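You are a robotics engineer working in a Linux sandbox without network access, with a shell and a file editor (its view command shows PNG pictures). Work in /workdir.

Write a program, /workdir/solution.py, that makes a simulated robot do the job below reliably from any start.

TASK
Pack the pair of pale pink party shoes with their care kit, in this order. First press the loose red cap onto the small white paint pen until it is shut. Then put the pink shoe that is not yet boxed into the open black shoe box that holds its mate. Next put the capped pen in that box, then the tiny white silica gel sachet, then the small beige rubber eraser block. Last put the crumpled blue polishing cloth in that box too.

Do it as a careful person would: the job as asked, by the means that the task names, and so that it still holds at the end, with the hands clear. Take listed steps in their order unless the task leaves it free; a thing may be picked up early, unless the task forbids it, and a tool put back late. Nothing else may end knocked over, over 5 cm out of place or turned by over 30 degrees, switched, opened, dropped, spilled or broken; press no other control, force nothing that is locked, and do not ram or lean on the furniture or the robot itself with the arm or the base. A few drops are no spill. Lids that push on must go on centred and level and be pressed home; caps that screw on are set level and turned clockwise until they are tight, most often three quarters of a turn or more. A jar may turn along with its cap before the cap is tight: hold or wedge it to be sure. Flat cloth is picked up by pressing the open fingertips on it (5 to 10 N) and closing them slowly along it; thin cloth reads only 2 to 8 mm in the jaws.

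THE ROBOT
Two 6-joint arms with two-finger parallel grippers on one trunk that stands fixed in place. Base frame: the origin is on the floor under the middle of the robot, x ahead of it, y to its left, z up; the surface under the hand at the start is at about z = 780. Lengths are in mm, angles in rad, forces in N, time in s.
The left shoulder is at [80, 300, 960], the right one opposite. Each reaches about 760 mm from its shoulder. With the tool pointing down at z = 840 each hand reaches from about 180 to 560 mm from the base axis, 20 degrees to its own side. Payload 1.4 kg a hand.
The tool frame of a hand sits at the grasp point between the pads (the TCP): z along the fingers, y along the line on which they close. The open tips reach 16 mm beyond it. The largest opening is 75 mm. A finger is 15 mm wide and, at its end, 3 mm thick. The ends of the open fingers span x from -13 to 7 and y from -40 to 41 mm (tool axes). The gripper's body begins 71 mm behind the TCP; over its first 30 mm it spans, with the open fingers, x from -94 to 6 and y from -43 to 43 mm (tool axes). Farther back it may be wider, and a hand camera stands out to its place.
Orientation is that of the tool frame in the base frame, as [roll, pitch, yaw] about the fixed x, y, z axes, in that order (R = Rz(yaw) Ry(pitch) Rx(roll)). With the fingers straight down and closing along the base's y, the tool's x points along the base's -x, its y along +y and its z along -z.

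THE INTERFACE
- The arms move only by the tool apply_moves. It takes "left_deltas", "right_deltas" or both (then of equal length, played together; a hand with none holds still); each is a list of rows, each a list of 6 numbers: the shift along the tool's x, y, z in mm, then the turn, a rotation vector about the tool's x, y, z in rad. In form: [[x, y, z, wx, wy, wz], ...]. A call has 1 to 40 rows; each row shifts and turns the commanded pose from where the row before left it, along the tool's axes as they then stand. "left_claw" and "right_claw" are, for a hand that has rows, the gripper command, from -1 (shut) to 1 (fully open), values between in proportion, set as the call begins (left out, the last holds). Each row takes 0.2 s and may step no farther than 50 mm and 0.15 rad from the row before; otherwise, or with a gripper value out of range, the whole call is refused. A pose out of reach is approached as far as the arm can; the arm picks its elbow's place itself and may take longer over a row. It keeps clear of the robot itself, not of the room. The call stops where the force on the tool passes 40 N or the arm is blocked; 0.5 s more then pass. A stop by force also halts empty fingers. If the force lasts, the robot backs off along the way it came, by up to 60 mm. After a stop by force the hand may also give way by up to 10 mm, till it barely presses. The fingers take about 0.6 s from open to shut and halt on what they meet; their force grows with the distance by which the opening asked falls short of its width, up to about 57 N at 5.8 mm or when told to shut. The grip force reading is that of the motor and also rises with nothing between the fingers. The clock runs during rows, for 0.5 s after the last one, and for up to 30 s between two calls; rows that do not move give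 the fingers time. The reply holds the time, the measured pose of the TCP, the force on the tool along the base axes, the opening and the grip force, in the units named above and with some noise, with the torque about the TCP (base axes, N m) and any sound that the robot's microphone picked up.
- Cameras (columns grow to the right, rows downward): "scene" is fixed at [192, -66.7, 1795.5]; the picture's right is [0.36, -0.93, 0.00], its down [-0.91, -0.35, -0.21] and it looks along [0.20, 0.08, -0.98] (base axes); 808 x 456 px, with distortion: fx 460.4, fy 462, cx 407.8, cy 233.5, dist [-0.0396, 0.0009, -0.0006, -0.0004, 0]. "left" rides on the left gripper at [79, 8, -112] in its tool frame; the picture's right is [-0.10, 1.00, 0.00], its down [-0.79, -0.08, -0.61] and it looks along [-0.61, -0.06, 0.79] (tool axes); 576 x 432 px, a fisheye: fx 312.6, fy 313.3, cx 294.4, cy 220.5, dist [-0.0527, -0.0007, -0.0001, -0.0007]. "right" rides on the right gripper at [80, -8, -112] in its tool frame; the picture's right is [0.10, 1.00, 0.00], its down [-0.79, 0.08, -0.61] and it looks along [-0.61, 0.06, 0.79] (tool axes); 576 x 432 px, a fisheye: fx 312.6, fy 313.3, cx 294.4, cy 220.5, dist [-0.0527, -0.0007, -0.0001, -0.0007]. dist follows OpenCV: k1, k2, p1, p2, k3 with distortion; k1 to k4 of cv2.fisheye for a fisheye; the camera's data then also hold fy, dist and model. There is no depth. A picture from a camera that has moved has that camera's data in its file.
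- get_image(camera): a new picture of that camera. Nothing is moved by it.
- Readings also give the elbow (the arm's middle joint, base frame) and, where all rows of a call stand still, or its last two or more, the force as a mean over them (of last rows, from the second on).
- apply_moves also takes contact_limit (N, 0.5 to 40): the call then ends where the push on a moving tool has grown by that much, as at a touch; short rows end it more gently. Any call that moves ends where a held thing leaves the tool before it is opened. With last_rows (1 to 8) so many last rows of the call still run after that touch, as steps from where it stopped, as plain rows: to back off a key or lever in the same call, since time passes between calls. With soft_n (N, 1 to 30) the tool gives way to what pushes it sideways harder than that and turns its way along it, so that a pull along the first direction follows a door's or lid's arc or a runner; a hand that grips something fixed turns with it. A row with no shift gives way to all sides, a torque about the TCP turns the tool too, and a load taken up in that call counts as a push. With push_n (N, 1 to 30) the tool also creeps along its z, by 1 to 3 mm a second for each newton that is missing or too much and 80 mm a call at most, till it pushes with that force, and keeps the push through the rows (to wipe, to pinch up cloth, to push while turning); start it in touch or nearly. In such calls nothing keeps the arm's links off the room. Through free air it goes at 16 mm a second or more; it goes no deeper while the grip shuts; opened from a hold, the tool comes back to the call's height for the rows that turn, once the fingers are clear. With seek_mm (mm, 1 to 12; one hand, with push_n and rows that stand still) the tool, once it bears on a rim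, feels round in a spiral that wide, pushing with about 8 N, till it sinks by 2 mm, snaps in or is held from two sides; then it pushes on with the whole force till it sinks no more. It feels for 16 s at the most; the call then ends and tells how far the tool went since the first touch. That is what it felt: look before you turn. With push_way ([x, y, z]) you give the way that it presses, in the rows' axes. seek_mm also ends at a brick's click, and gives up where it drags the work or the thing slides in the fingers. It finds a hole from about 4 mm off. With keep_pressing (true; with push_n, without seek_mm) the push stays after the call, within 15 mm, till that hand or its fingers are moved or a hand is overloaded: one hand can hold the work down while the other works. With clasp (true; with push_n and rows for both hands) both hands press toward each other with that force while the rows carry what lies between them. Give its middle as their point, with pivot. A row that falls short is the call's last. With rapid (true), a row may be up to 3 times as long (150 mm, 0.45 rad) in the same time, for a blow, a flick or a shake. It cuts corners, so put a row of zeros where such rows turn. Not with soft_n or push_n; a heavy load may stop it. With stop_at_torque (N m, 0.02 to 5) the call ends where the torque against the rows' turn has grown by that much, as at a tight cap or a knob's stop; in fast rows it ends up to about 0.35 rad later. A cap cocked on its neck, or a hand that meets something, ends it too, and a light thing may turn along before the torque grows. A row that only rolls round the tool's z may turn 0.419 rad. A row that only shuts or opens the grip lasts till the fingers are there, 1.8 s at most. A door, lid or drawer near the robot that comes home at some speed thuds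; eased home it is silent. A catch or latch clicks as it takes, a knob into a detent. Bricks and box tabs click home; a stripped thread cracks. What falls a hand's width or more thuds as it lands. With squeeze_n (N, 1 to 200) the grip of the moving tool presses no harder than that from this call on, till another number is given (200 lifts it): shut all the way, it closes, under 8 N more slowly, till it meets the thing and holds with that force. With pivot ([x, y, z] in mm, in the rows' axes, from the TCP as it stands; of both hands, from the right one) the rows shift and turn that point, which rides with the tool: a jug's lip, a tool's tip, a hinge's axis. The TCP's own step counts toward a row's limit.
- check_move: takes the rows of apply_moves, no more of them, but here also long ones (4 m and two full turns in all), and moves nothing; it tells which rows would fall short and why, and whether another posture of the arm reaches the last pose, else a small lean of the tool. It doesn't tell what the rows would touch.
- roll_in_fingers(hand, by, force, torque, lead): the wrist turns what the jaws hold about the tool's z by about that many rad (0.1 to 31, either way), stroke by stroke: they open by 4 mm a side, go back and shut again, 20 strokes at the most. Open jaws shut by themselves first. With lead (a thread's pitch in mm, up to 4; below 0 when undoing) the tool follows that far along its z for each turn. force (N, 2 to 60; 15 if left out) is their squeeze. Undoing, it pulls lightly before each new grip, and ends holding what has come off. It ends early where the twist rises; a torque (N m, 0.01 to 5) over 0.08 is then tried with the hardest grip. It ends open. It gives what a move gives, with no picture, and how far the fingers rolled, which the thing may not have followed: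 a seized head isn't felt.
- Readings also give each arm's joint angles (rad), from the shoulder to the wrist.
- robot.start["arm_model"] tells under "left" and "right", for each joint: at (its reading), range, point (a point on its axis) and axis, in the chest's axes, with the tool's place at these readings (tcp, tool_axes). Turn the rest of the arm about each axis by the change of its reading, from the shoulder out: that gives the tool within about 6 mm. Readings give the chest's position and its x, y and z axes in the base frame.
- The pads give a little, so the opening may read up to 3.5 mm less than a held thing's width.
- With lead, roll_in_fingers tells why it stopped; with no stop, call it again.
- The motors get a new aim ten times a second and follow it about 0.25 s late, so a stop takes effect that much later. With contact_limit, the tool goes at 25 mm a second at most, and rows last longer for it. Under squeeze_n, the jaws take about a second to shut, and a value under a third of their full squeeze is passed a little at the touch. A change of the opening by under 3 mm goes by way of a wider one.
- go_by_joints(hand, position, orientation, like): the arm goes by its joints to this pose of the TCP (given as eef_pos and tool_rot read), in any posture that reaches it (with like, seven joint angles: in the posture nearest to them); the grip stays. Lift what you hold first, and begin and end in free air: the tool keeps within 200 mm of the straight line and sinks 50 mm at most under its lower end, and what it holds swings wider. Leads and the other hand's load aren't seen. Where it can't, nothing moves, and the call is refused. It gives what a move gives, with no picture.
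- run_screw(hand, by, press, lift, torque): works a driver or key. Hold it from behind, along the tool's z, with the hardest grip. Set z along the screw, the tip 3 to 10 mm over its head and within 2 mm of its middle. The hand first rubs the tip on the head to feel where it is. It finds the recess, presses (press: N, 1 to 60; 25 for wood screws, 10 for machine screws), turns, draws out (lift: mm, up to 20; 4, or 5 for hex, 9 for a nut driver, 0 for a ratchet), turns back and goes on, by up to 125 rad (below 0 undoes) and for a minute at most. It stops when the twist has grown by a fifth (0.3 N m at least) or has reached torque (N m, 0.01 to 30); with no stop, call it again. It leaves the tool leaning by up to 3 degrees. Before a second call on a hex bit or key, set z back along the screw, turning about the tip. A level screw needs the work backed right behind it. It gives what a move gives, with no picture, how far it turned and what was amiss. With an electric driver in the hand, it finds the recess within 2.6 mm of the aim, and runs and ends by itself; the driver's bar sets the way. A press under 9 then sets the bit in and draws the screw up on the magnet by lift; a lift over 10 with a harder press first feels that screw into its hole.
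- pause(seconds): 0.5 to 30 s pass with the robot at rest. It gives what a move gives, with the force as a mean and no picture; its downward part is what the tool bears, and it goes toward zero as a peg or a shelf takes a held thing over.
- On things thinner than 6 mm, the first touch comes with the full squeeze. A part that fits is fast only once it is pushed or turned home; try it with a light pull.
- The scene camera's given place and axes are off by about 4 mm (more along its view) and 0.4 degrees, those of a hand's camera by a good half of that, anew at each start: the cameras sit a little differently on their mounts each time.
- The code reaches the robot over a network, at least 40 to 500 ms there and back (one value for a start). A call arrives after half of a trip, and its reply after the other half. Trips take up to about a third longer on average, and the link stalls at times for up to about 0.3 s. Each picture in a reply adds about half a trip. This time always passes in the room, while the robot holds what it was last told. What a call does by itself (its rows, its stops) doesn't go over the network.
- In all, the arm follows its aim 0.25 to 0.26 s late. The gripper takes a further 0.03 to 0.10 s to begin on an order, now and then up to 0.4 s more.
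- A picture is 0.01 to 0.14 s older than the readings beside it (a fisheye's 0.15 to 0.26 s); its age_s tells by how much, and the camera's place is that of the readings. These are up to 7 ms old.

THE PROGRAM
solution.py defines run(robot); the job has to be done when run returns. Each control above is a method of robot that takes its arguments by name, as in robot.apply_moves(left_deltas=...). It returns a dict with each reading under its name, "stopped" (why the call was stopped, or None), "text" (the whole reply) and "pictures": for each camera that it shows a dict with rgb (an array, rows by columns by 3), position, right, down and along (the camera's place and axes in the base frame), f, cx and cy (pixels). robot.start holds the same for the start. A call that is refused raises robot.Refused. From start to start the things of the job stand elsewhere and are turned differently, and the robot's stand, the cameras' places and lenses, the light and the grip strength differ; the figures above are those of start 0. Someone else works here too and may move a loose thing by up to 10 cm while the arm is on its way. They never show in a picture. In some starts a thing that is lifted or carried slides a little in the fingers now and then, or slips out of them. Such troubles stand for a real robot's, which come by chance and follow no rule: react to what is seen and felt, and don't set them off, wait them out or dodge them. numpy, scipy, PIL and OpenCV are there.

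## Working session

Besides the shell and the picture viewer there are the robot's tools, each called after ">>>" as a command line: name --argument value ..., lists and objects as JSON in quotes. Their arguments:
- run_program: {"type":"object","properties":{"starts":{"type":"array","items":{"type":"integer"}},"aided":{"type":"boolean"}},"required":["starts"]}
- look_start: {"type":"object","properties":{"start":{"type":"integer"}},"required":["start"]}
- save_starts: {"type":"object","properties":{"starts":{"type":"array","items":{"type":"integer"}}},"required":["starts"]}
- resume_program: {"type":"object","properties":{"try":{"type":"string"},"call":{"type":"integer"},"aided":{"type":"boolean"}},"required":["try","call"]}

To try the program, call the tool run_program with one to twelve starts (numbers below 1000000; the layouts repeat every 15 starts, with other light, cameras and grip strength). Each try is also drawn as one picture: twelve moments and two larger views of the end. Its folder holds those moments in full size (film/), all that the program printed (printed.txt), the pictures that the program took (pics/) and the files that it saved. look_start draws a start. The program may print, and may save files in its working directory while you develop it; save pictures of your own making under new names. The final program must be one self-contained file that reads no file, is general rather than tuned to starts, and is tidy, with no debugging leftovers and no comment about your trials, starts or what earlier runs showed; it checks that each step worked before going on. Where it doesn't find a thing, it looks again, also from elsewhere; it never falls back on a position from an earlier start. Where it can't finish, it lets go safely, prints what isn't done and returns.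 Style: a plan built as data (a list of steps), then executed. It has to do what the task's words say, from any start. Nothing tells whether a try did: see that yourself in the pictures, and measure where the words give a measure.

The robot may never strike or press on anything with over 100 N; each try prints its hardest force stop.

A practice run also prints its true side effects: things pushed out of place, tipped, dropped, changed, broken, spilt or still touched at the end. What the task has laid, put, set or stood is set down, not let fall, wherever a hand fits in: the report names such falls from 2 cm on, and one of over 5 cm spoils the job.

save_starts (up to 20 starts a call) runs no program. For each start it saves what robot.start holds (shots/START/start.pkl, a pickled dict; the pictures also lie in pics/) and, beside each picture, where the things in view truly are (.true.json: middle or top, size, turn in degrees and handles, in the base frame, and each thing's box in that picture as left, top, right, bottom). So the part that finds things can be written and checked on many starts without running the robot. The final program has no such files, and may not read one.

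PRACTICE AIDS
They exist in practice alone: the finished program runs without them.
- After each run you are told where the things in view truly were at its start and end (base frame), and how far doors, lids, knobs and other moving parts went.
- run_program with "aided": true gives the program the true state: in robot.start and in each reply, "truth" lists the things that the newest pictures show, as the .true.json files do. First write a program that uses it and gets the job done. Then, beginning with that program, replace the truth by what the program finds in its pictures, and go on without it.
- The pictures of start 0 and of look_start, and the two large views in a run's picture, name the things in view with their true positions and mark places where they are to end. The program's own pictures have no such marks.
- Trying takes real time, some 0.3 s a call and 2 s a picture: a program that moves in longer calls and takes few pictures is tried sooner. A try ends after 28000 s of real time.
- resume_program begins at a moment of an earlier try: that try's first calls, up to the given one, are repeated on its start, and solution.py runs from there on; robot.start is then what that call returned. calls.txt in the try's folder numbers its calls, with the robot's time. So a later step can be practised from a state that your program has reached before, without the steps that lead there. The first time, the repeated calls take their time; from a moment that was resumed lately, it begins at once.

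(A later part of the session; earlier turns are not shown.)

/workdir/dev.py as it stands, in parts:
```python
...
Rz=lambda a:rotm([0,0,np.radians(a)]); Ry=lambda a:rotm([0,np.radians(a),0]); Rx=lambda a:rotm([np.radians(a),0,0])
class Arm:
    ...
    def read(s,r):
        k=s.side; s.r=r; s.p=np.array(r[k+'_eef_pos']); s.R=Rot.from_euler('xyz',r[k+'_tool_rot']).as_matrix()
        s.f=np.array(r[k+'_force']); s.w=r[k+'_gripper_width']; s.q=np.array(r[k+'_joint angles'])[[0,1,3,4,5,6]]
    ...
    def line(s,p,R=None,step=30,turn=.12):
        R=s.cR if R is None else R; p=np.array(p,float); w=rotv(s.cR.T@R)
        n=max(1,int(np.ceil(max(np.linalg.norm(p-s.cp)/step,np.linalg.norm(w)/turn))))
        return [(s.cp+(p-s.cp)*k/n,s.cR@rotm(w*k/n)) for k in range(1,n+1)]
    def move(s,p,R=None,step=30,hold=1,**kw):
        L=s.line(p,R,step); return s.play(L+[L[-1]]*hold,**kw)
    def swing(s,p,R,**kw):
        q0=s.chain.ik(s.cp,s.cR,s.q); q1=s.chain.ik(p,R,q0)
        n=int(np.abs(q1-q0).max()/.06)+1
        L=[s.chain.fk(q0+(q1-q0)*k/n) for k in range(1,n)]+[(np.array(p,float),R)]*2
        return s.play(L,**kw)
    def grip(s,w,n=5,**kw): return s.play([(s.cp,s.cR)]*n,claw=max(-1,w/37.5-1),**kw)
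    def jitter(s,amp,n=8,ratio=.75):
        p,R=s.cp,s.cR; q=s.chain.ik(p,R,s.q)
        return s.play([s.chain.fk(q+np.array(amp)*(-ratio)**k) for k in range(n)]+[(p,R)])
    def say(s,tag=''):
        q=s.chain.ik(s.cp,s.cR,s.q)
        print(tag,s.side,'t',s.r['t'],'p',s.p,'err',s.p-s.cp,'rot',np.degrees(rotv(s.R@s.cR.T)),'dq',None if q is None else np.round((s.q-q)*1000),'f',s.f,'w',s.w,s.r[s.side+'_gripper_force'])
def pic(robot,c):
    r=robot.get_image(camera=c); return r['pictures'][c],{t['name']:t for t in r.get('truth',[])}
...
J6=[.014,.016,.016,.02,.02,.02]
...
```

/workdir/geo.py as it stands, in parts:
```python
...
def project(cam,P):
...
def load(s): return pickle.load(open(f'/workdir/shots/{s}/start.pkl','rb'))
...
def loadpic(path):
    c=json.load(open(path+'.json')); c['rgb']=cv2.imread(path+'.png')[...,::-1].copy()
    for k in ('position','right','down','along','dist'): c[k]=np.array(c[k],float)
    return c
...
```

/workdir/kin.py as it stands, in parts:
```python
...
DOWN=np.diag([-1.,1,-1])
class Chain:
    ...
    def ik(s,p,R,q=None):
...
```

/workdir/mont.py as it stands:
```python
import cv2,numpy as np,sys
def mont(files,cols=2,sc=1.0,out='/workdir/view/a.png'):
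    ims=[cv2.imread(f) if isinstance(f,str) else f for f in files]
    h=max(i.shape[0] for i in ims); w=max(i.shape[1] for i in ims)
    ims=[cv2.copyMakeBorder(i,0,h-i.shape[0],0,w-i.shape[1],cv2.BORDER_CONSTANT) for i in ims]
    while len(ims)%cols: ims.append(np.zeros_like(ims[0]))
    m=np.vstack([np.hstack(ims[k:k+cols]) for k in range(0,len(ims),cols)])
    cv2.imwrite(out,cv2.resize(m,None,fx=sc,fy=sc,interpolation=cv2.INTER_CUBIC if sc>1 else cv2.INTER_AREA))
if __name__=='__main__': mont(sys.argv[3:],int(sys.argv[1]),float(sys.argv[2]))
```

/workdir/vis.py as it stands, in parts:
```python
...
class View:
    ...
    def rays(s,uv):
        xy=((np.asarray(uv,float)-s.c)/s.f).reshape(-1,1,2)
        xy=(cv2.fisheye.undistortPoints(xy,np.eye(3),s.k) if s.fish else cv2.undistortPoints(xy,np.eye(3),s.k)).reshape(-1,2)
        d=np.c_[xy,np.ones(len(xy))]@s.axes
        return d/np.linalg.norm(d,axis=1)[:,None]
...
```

View /workdir/view/a.png

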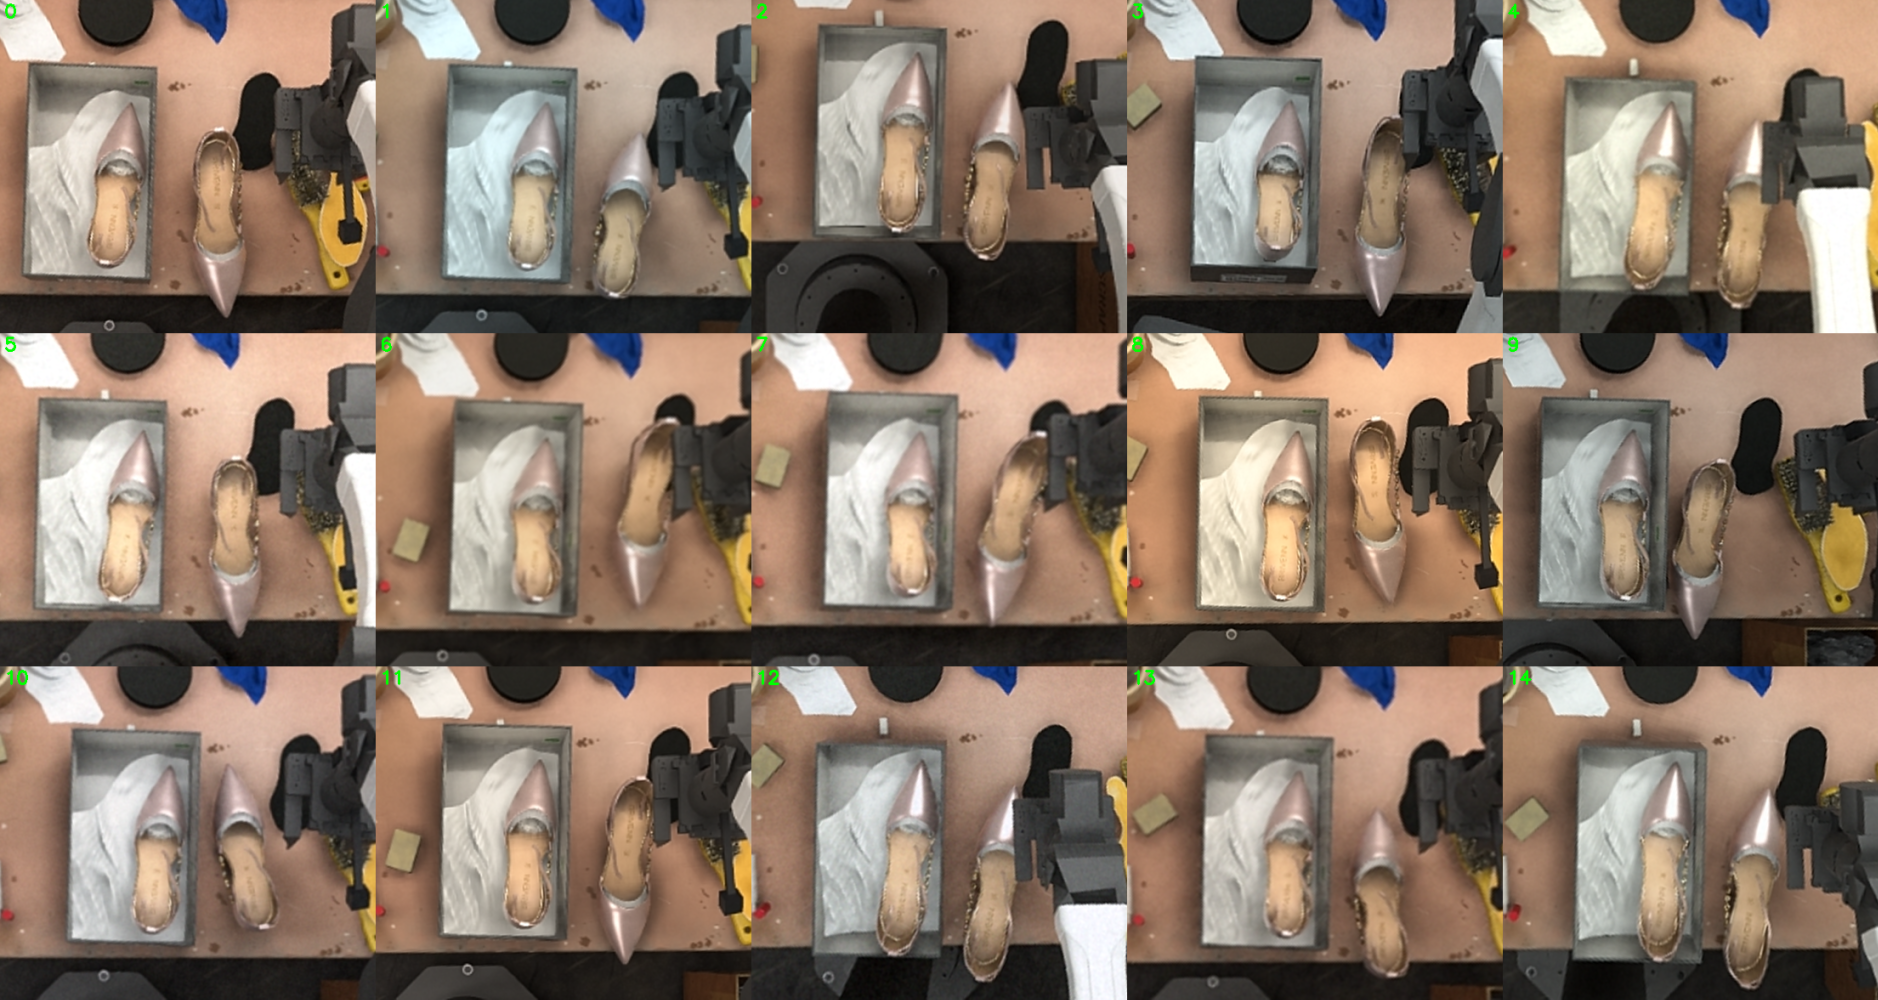

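```bash
cd /workdir; cat >> dev.py <<'EOF'
def goto(A,p,R):
    r=A.robot.go_by_joints(hand=A.side,position=[float(x) for x in p],orientation=[float(x) for x in Rot.from_matrix(R).as_euler('xyz')]); A.read(r); A.cp,A.cR=np.array(p,float),R
    if r['stopped']: print('  STOP',r['stopped'])
EOF
cat > solution.py <<'EOF'
import sys; sys.path.insert(0,'/workdir')
from dev import *; from vis import *
def run(robot):
    L=Arm(robot,'left'); R=Arm(robot,'right')
    R.move([400,-300,960],DOWN)
    for p,M in (([365,-221,950],DOWN),([400,-221,950],Ry(20)@DOWN),([365,-260,930],Rz(90)@DOWN),([365,-270,900],Rz(90)@Ry(-15)@DOWN),([365,-180,940],Rz(-90)@DOWN),([430,-40,950],Ry(10)@DOWN),([410,-50,950],Rz(90)@DOWN)):
        p=np.array(p,float)
        if R.chain.ik(p,M,R.q) is None: print('no',p); continue
        R.swing(R.cp+[0,0,960-R.cp[2]],R.cR); R.swing(np.r_[p[:2],960],M); R.move(p,M); R.say(); pic(robot,'right')
    L.move([400,290,960],DOWN); R.swing(np.array([380,-300,960.]),DOWN)
    for p,M in (([420,20,950],Ry(10)@DOWN),([400,-10,950],Rz(-90)@DOWN)):
        p=np.array(p,float); L.swing(p,M); pic(robot,'left')
EOF
```

```text
(no output)
```

>>> run_program --starts '[1]' --aided true

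```text
start 1: the program crashed; ended at 19 s after 14 calls; force stops 0; side effects: none; picture: runs/011_start1/film.png
truly, at the start (base frame, mm): paint pen middle [345.0, 138.0, 786.0], turned -88.0 degrees; right party shoe middle [365.0, -221.0, 834.0], turned -103.0 degrees; open shoe box top [411.0, -57.0, 783.0], turned -92.0 degrees; silica gel sachet middle [495.0, 233.0, 781.0], turned -103.0 degrees; crepe eraser middle [462.0, 158.0, 788.0], turned -18.0 degrees; polishing cloth middle [700.0, -207.0, 788.0], its own corners [[702.0, -128.0, 803.0], [617.0, -239.0, 781.0], [664.0, -252.0, 791.0], [763.0, -201.0, 799.0]], 94% lying open; shoe brush middle [372.0, -378.0, 796.0], turned 20.0 degrees; hollow toe form middle [417.0, -233.0, 801.0], turned -103.0 degrees; ankle strap middle [295.0, -227.0, 841.0]; pink right shoe ankle chain middle [328.0, -181.0, 827.0], turned to 0.0 degrees (shut -70.0, open 70.0); foam half insole middle [503.0, -296.0, 784.0], its own corners [[454.0, -263.0, 784.0], [434.0, -300.0, 784.0], [555.0, -331.0, 784.0], [569.0, -293.0, 784.0]], 100% lying open; worn insole middle [398.0, -413.0, 790.0], its own corners [[316.0, -395.0, 793.0], [298.0, -439.0, 790.0], [489.0, -403.0, 791.0], [494.0, -385.0, 786.0]], 100% lying open; short end of the ankle strap middle [270.0, -186.0, 866.0]; suede brush middle [464.0, -436.0, 790.0], turned 16.0 degrees; pink left shoe ankle chain middle [355.0, -119.0, 831.0], turned to 0.0 degrees (shut -70.0, open 70.0); ankle strap middle [336.0, -109.0, 847.0]
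truly, at the end (base frame, mm): paint pen middle [345.0, 138.0, 786.0], turned -88.0 degrees; right party shoe middle [365.0, -221.0, 834.0], turned -103.0 degrees; open shoe box top [411.0, -57.0, 783.0], turned -92.0 degrees; silica gel sachet middle [495.0, 233.0, 781.0], turned -103.0 degrees; crepe eraser middle [462.0, 158.0, 788.0], turned -18.0 degrees; polishing cloth middle [700.0, -207.0, 788.0], its own corners [[702.0, -128.0, 803.0], [617.0, -239.0, 781.0], [664.0, -252.0, 791.0], [763.0, -201.0, 799.0]], 94% lying open; ankle strap middle [295.0, -227.0, 841.0]; short end of the ankle strap middle [270.0, -186.0, 866.0]; pink right shoe ankle chain middle [328.0, -181.0, 827.0], turned to 0.0 degrees (shut -70.0, open 70.0); hollow toe form middle [417.0, -233.0, 801.0], turned -103.0 degrees; pink left shoe ankle chain middle [355.0, -119.0, 831.0], turned to 0.0 degrees (shut -70.0, open 70.0); ankle strap middle [336.0, -109.0, 847.0]; shoe brush middle [372.0, -378.0, 796.0], turned 20.0 degrees; shoe box lid middle [335.0, 498.0, 850.0], turned -92.0 degrees; shoe box middle [339.0, 502.0, 910.0], turned -89.0 degrees; pen cap middle [310.0, 121.0, 796.0], turned -90.0 degrees
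truly, parts that move: pink right shoe ankle chain turns from -70 (shut) to 70 (open) degrees: 0 at the start, 0 to 0 on the way, 0 at the end; pink left shoe ankle chain turns from -70 (shut) to 70 (open) degrees: 0 at the start, 0 to 0 on the way, 0 at the end
 right t 4.9 p [ 365.8 -221.   949.7] err [ 0.8  0.  -0.3] rot [-0.09  0.17  0.21] dq [ 1.  8. -8.  3.  2. -2.] f [2.8 0.3 1.4] w 75.2 0.0
no [ 400. -221.  950.]
 right t 12.9 p [ 366.6 -260.2  934.8] err [ 1.6 -0.2  4.8] rot [-0.   -0.38 -0.7 ] dq [ -1.  -1. -16.  12.   3.  12.] f [-0.5  0.5  0.8] w 75.2 0.1
 right t 17.1 p [ 367.1 -270.3  905.2] err [ 2.1 -0.3  5.2] rot [-0.39 -0.75 -0.21] dq [  3. -10.  -9.   5.   8.   6.] f [0.  1.4 1.7] w 75.2 0.0
Traceback (most recent call last):
  File "solution.py", line 9, in run
    R.swing(R.cp+[0,0,960-R.cp[2]],R.cR); R.swing(np.r_[p[:2],960],M); R.move(p,M); R.say(); pic(robot,'right')
                                          ~~~~~~~^^^^^^^^^^^^^^^^^^^^
  File "/workdir/dev.py", line 34, in swing
    n=int(np.abs(q1-q0).max()/.06)+1
                 ~~^~~
TypeError: unsupported operand type(s) for -: 'NoneType' and 'float'
```

```bash
cd /workdir; ls runs/011_start1/pics | tr '\n' ' '; python3 mont.py 3 1.1 $(ls runs/011_start1/pics/*right.png | tail -3)
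```

```text
000_left.json 000_left.png 000_right.json 000_right.png 000_scene.json 000_scene.png 005_right.json 005_right.png 011_right.json 011_right.png 016_right.json 016_right.png 
```

View /workdir/view/a.png

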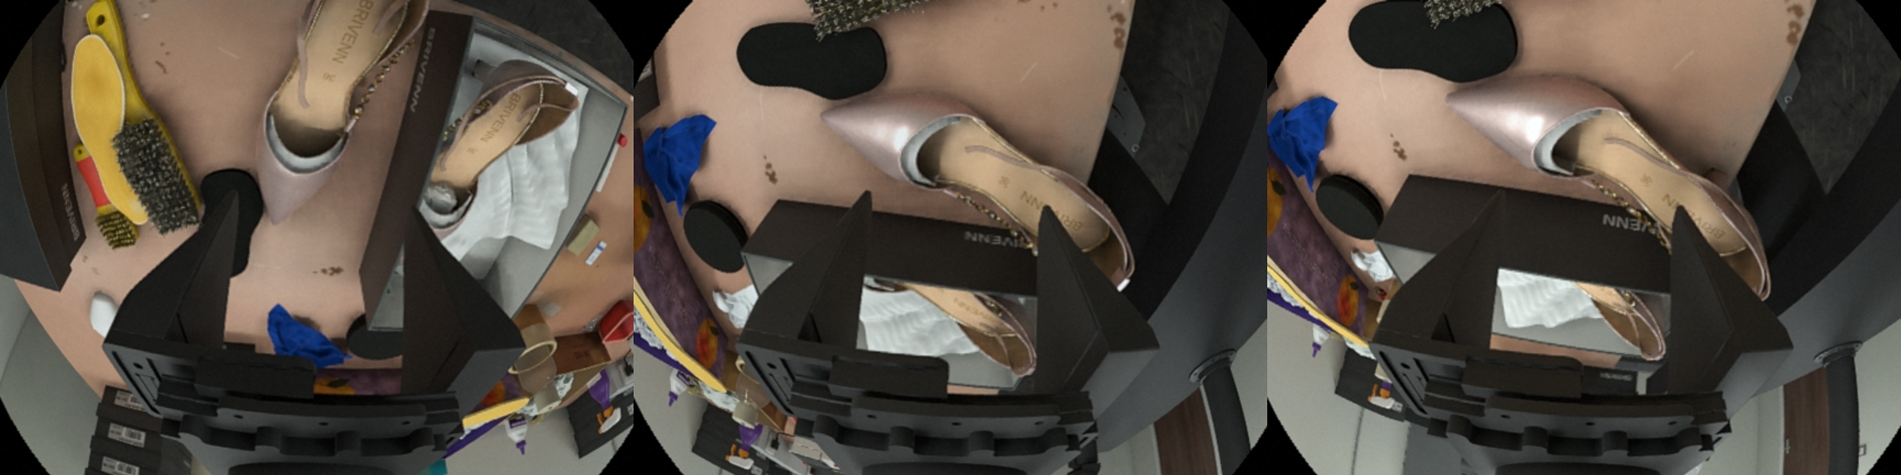

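```bash
cd /workdir; cat > solution.py <<'EOF'
import sys; sys.path.insert(0,'/workdir')
from dev import *; from vis import *
def run(robot):
    L=Arm(robot,'left'); R=Arm(robot,'right')
    R.move([400,-300,950],DOWN)
    def visit(A,views):
        for p,M in views:
            p=np.array(p,float); up=np.r_[p[:2],950]
            if A.chain.ik(p,M,A.q) is None or A.chain.ik(up,M,A.q) is None: print('no',p); continue
            A.move(np.r_[A.cp[:2],950]); A.swing(up,M); A.move(p,M); A.jitter(J6); pic(robot,A.side)
    visit(R,(([420,-200,930],DOWN),([460,-200,930],Ry(10)@DOWN),([340,-330,860],Rz(90)@Ry(-35)@DOWN),([400,-290,850],Rz(100)@Ry(-35)@DOWN),([330,-250,940],Rz(30)@Ry(-30)@DOWN),([430,-40,930],Rz(20)@DOWN),([400,-50,940],Rz(90)@DOWN)))
    R.swing(np.array([380,-300,950.]),DOWN)
    L.move([400,290,950],DOWN)
    visit(L,(([420,20,930],Rz(-20)@DOWN),([400,-10,940],Rz(-90)@DOWN)))
EOF
```

```text
(no output)
```

>>> run_program --starts '[0]' --aided true

```text
start 0: the program ran to its end; ended at 64 s after 28 calls; force stops 0; side effects: none; picture: runs/012_start0/film.png
truly, at the start (base frame, mm): paint pen middle [345.0, 188.0, 786.0], turned -88.0 degrees; right party shoe middle [340.0, -188.0, 834.0], turned 95.0 degrees; open shoe box top [411.0, -7.0, 783.0], turned -92.0 degrees; silica gel sachet middle [542.0, 241.0, 781.0], turned 73.0 degrees; crepe eraser middle [508.0, 179.0, 788.0], turned -18.0 degrees; polishing cloth middle [700.0, -157.0, 788.0], its own corners [[702.0, -78.0, 803.0], [617.0, -189.0, 781.0], [664.0, -202.0, 791.0], [763.0, -151.0, 799.0]], 94% lying open; shoe brush middle [372.0, -328.0, 796.0], turned 20.0 degrees; pink right shoe ankle chain middle [387.0, -215.0, 827.0], turned to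 0.0 degrees (shut -70.0, open 70.0); worn insole middle [398.0, -363.0, 790.0], its own corners [[316.0, -345.0, 793.0], [298.0, -389.0, 790.0], [489.0, -353.0, 791.0], [494.0, -335.0, 786.0]], 100% lying open; short end of the ankle strap middle [441.0, -189.0, 865.0]; ankle strap middle [404.0, -161.0, 841.0]; suede brush middle [464.0, -386.0, 790.0], turned 16.0 degrees; foam half insole middle [503.0, -246.0, 784.0], its own corners [[454.0, -213.0, 784.0], [434.0, -250.0, 784.0], [555.0, -281.0, 784.0], [569.0, -243.0, 784.0]], 100% lying open; pen cap middle [310.0, 171.0, 796.0], turned -90.0 degrees; hollow toe form middle [286.0, -193.0, 801.0], turned 95.0 degrees; shoe box lid middle [382.0, -514.0, 850.0], turned -95.0 degrees
truly, at the end (base frame, mm): paint pen middle [345.0, 188.0, 786.0], turned -88.0 degrees; right party shoe middle [340.0, -188.0, 834.0], turned 95.0 degrees; open shoe box top [411.0, -7.0, 783.0], turned -92.0 degrees; silica gel sachet middle [542.0, 241.0, 781.0], turned 73.0 degrees; crepe eraser middle [508.0, 179.0, 788.0], turned -18.0 degrees; polishing cloth middle [700.0, -157.0, 788.0], its own corners [[702.0, -78.0, 803.0], [617.0, -189.0, 781.0], [664.0, -202.0, 791.0], [763.0, -151.0, 799.0]], 94% lying open; pink right shoe ankle chain middle [387.0, -215.0, 827.0], turned to 0.0 degrees (shut -70.0, open 70.0); short end of the ankle strap middle [441.0, -189.0, 865.0]; shoe brush middle [372.0, -328.0, 796.0], turned 20.0 degrees; worn insole middle [398.0, -363.0, 790.0], its own corners [[316.0, -345.0, 793.0], [298.0, -389.0, 790.0], [489.0, -353.0, 791.0], [494.0, -335.0, 786.0]], 100% lying open; ankle strap middle [404.0, -161.0, 841.0]; suede brush middle [464.0, -386.0, 790.0], turned 16.0 degrees; hollow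 toe form middle [286.0, -193.0, 801.0], turned 95.0 degrees; pen cap middle [310.0, 171.0, 796.0], turned -90.0 degrees; foam half insole middle [503.0, -246.0, 784.0], its own corners [[454.0, -213.0, 784.0], [434.0, -250.0, 784.0], [555.0, -281.0, 784.0], [569.0, -243.0, 784.0]], 100% lying open; shoe box lid middle [382.0, -514.0, 850.0], turned -95.0 degrees
truly, parts that move: pink right shoe ankle chain turns from -70 (shut) to 70 (open) degrees: 0 at the start, 0 to 0 on the way, 0 at the end; pink left shoe ankle chain turns from -70 (shut) to 70 (open) degrees: 0 at the start, 0 to 0 on the way, 0 at the end
no [ 460. -200.  930.]
no [430. -40. 930.]
no [420.  20. 930.]
no [400. -10. 940.]
```

```bash
cd /workdir; python3 mont.py 3 1.1 $(ls runs/012_start0/pics/*right.png | tail -5)
```

```text
(no output)
```

View /workdir/view/a.png

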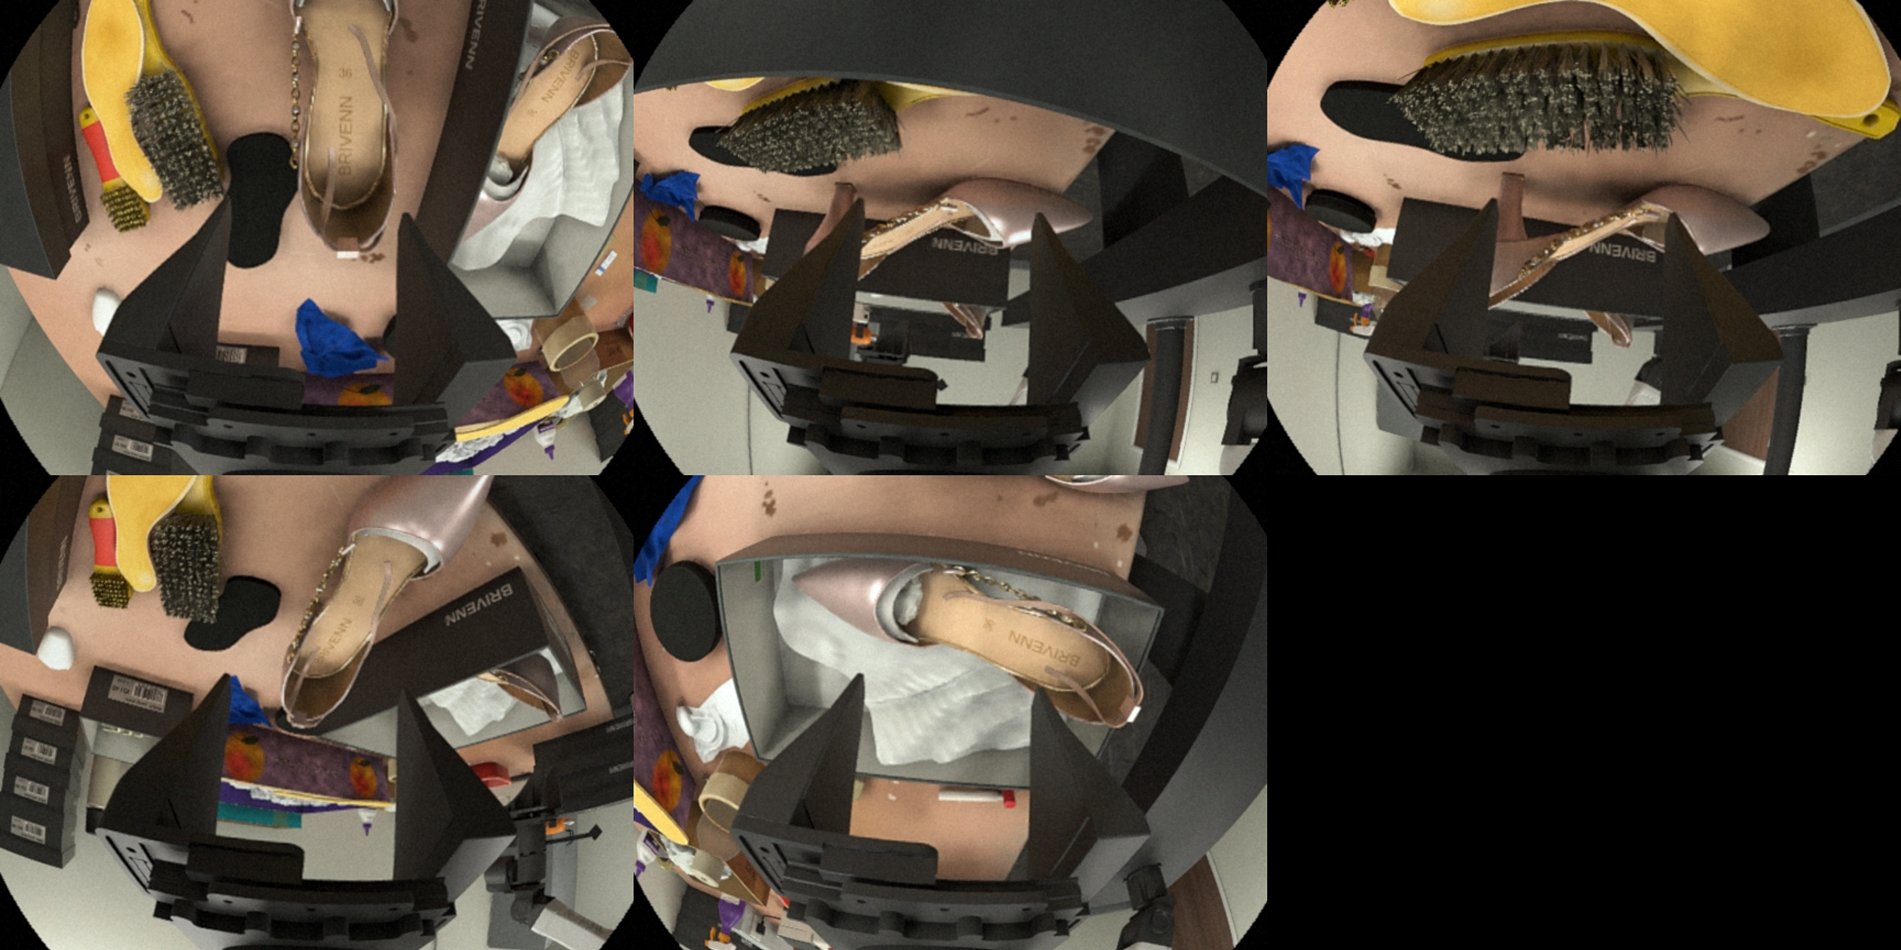

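```bash
cd /workdir; python3 - <<'EOF'
from geo import *; from mont import mont; import glob
fs=sorted(glob.glob('runs/012_start0/pics/*right.png'))[1:]
def frame(c,yaw):
    a=np.radians(yaw+90); return np.array([c[0],c[1],780.]),np.array([np.cos(a),np.sin(a),0]),np.array([-np.sin(a),np.cos(a),0])
def grid(im,us,vs,res):
    for u in range(-120,121,20):
        x=int((u-us[0])/res); cv2.line(im,(x,0),(x,im.shape[0]),(0,255,0) if u==0 else (90,140,90),1); cv2.putText(im,str(u),(x+2,12),0,.4,(0,255,255),1)
    for v in range(-120,121,20):
        y=int((vs[0]-v)/res); cv2.line(im,(0,y),(im.shape[1],y),(0,255,0) if v==0 else (90,140,90),1); cv2.putText(im,str(v),(2,y-2),0,.4,(0,255,255),1)
    return im
res=.33; us=np.arange(-140,140,res)
def side(f,o,e,n):
    cam=loadpic(f[:-4]); vs=np.arange(125,-15,-res); U,V=np.meshgrid(us,vs)
    uv=project(cam,o+U[...,None]*e+V[...,None]*[0,0,1]).reshape(U.shape+(2,)).astype(np.float32)
    return grid(cv2.remap(cam['rgb'][...,::-1],uv[...,0],uv[...,1],cv2.INTER_CUBIC),us,vs,res)
def top(f,o,e,n):
    cam=loadpic(f[:-4]); vs=np.arange(70,-70,-res); U,V=np.meshgrid(us,vs); Z=np.interp(U,[-120,-70,-40,0,30,60,120],[62,55,42,18,8,15,12])
    uv=project(cam,o+U[...,None]*e+V[...,None]*n+Z[...,None]*[0,0,1]).reshape(U.shape+(2,)).astype(np.float32)
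    return grid(cv2.remap(cam['rgb'][...,::-1],uv[...,0],uv[...,1],cv2.INTER_CUBIC),us,vs,res)
F=frame([340,-188],95); F1=frame([365,-221],-103)
mont([side(fs[1],*F),side(fs[2],*F),top(fs[0],*F),top('runs/011_start1/pics/005_right.png',*F1),top(fs[3],*F),top('runs/011_start1/pics/011_right.png',*F1)],2,1)
EOF
```

```text
(no output)
```

View /workdir/view/a.png

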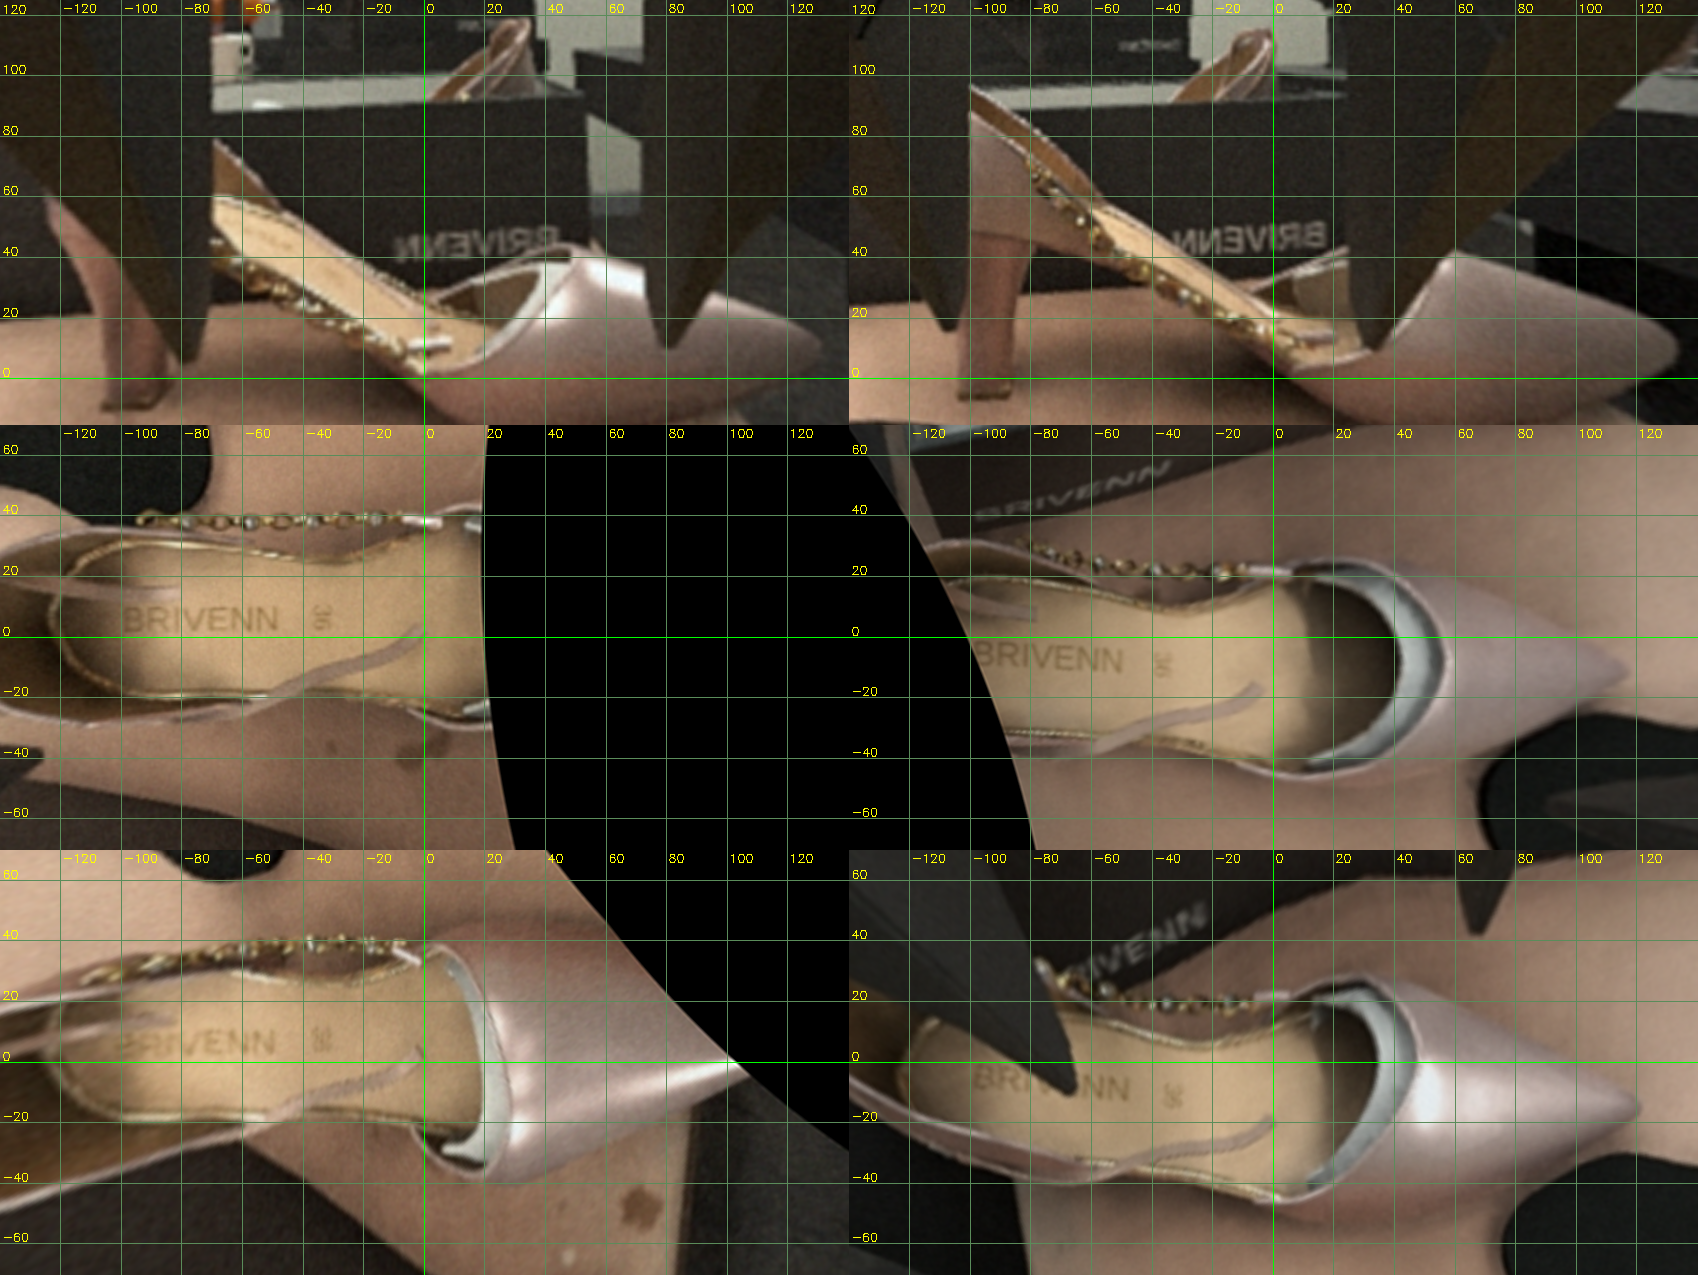

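```bash
cd /workdir; python3 - <<'EOF'
from geo import *; from mont import mont
def g(f,box,sc=3):
    im=cv2.imread(f); x0,y0,x1,y1=box; im=(255*(im[y0:y1,x0:x1]/255.)**.55).astype(np.uint8); im=cv2.resize(im,None,fx=sc,fy=sc,interpolation=cv2.INTER_CUBIC)
    for x in range((x0+19)//20*20,x1,20): cv2.line(im,((x-x0)*sc+1,0),((x-x0)*sc+1,8),(0,255,0)); cv2.putText(im,str(x),((x-x0)*sc-10,20),0,.4,(0,255,0),1)
    for y in range((y0+19)//20*20,y1,20): cv2.line(im,(0,(y-y0)*sc+1),(8,(y-y0)*sc+1),(0,255,0)); cv2.putText(im,str(y),(10,(y-y0)*sc+5),0,.4,(0,255,0),1)
    return im
mont([g('runs/009_start1/pics/087_left.png',(280,160,500,400)),g('runs/011_start1/pics/000_left.png',(330,160,550,400)),g('runs/009_start1/pics/105_right.png',(270,30,576,270),2)],3,1)
EOF
```

```text
(no output)
```

View /workdir/view/a.png

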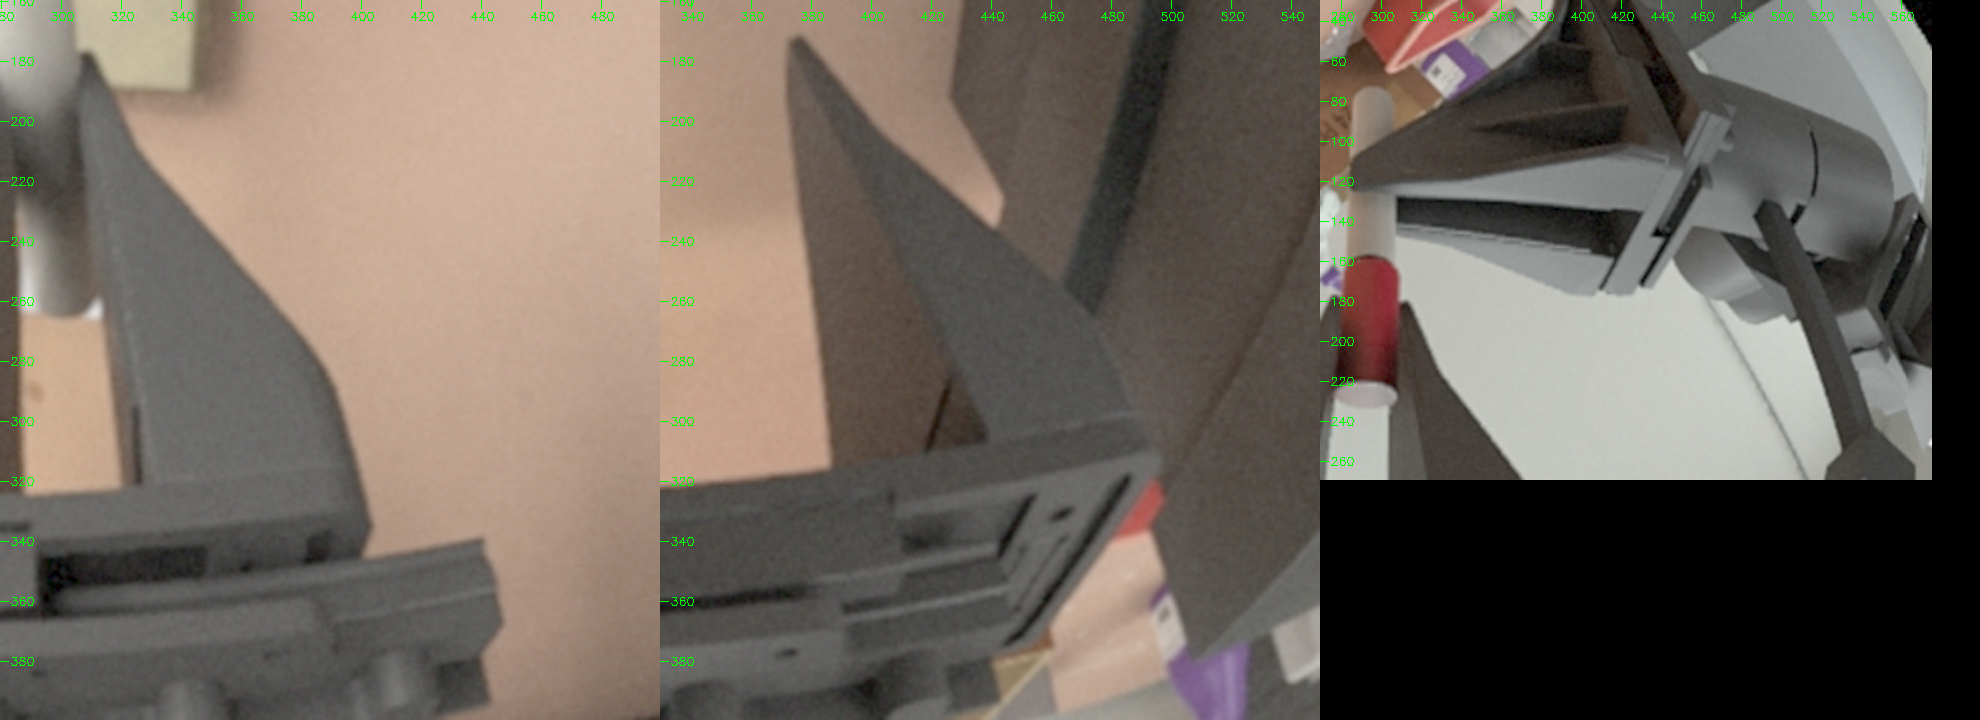

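```bash
cd /workdir; python3 - <<'EOF'
from geo import *; from vis import *; from kin import *
np.set_printoptions(precision=1,suppress=True)
st=load(1); c=st['pictures']['left']; v=View(c)
R=Rot.from_euler('xyz',st['left_tool_rot']).as_matrix(); p=np.array(st['left_eef_pos'])
o=R.T@(v.pos-p); print(o)
for name,a,b in (('tip',(310,178),(376,172)),('kink',(325,210),(403,205)),('knee',(390,287),(474,268)),('base',(404,334),(496,311)),('inner base',(327,321),(439,306))):
    d1=R.T@v.rays([a])[0]; d2=R.T@v.rays([b])[0]
    t=np.linalg.lstsq(np.c_[d2,-d1],[0,(75-11.2)/2,0],rcond=None)[0]
    print(name,o+t[0]*d2)
# inner back edge of the open finger lies in the plane y=37.5
for b in ((372,190),(378,250),(386,314)):
    d=R.T@v.rays([b])[0]; print('back',o+d*(37.5-o[1])/d[1])
for b in ((385,195),(410,245),(439,306)):
    d=R.T@v.rays([b])[0]; print('front',o+d*(37.5-o[1])/d[1])
EOF
```

```text
[  78.8    8.5 -112.3]
tip [ 5.4 40.4 15.9]
kink [  6.4  45.3 -13.7]
knee [  3.9  63.  -49.5]
base [  4.4  63.4 -68.9]
inner base [  9.1  42.2 -65.8]
back [-1.1 37.5 10.3]
back [-21.   37.5  -9.8]
back [-34.6  37.5 -36.7]
front [ 11.1  37.5 -12.7]
front [ 14.8  37.5 -45.9]
front [ 18.8  37.5 -72.3]
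```

```bash
cd /workdir; cat > solution.py <<'EOF'
import sys; sys.path.insert(0,'/workdir')
from dev import *; from vis import *
def run(robot):
    L=Arm(robot,'left'); R=Arm(robot,'right')
    T={t['name']:t for t in robot.start['truth']}
    s=T['right party shoe']; b=np.array(T['open shoe box']['top']); an=s['yaw']+90
    fwd=np.cos(np.radians(an))>0; o=np.r_[s['centre'][:2],780.]; G=np.array([-72,3,60.])
    def hand(an): return Rz(an if fwd else an+180)@Ry(-5 if fwd else -28)@DOWN
    g=o+Rz(an)@G; M=hand(an)
    R.move([400,-300,950],DOWN); R.swing(np.r_[g[:2],950],M)
    def show(tag):
        c,T=pic(robot,'right'); R.say(tag); print('   ',[(k,T[k]['centre'],T[k].get('yaw'),T[k].get('tilt'),T[k].get('now')) for k in('right party shoe','left party shoe','pink right shoe ankle chain','tissue paper') if k in T])
    R.move(g+[0,0,70]); R.jitter(J6); show('hover')
    R.move(g,step=10); R.jitter(np.array(J6)*.6); show('at')
    R.grip(0,6); show('shut')
    R.move(g+[0,0,45],step=10); show('lift')
    an2=-2 if fwd else 178; g2=np.r_[b[:2],783]+Rz(-2)@[8 if fwd else 0,42,0]+Rz(an2)@G; M2=hand(an2)
    R.move(g+[0,0,125]); print(R.chain.ik(g2+[0,0,100],M2,R.q))
    R.move(g2+[0,-50,125],M2); R.move(g2+[0,0,100]); R.jitter(J6); show('over')
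    for h in(60,35,15,0,-8):
        R.move(g2+[0,0,h],step=8); show('down %d'%h)
    R.grip(R.w+9,5); show('open')
    R.move(R.cp+[0,0,40],step=8); R.move(R.cp+[0,-30,60]); show('out')
    R.swing(np.array([400,-80,945.]),Rz(20)@Ry(-10)@DOWN,claw=1); show('look'); R.swing(np.array([400,-300,950.]),DOWN); pic(robot,'scene')
EOF
```

```text
(no output)
```

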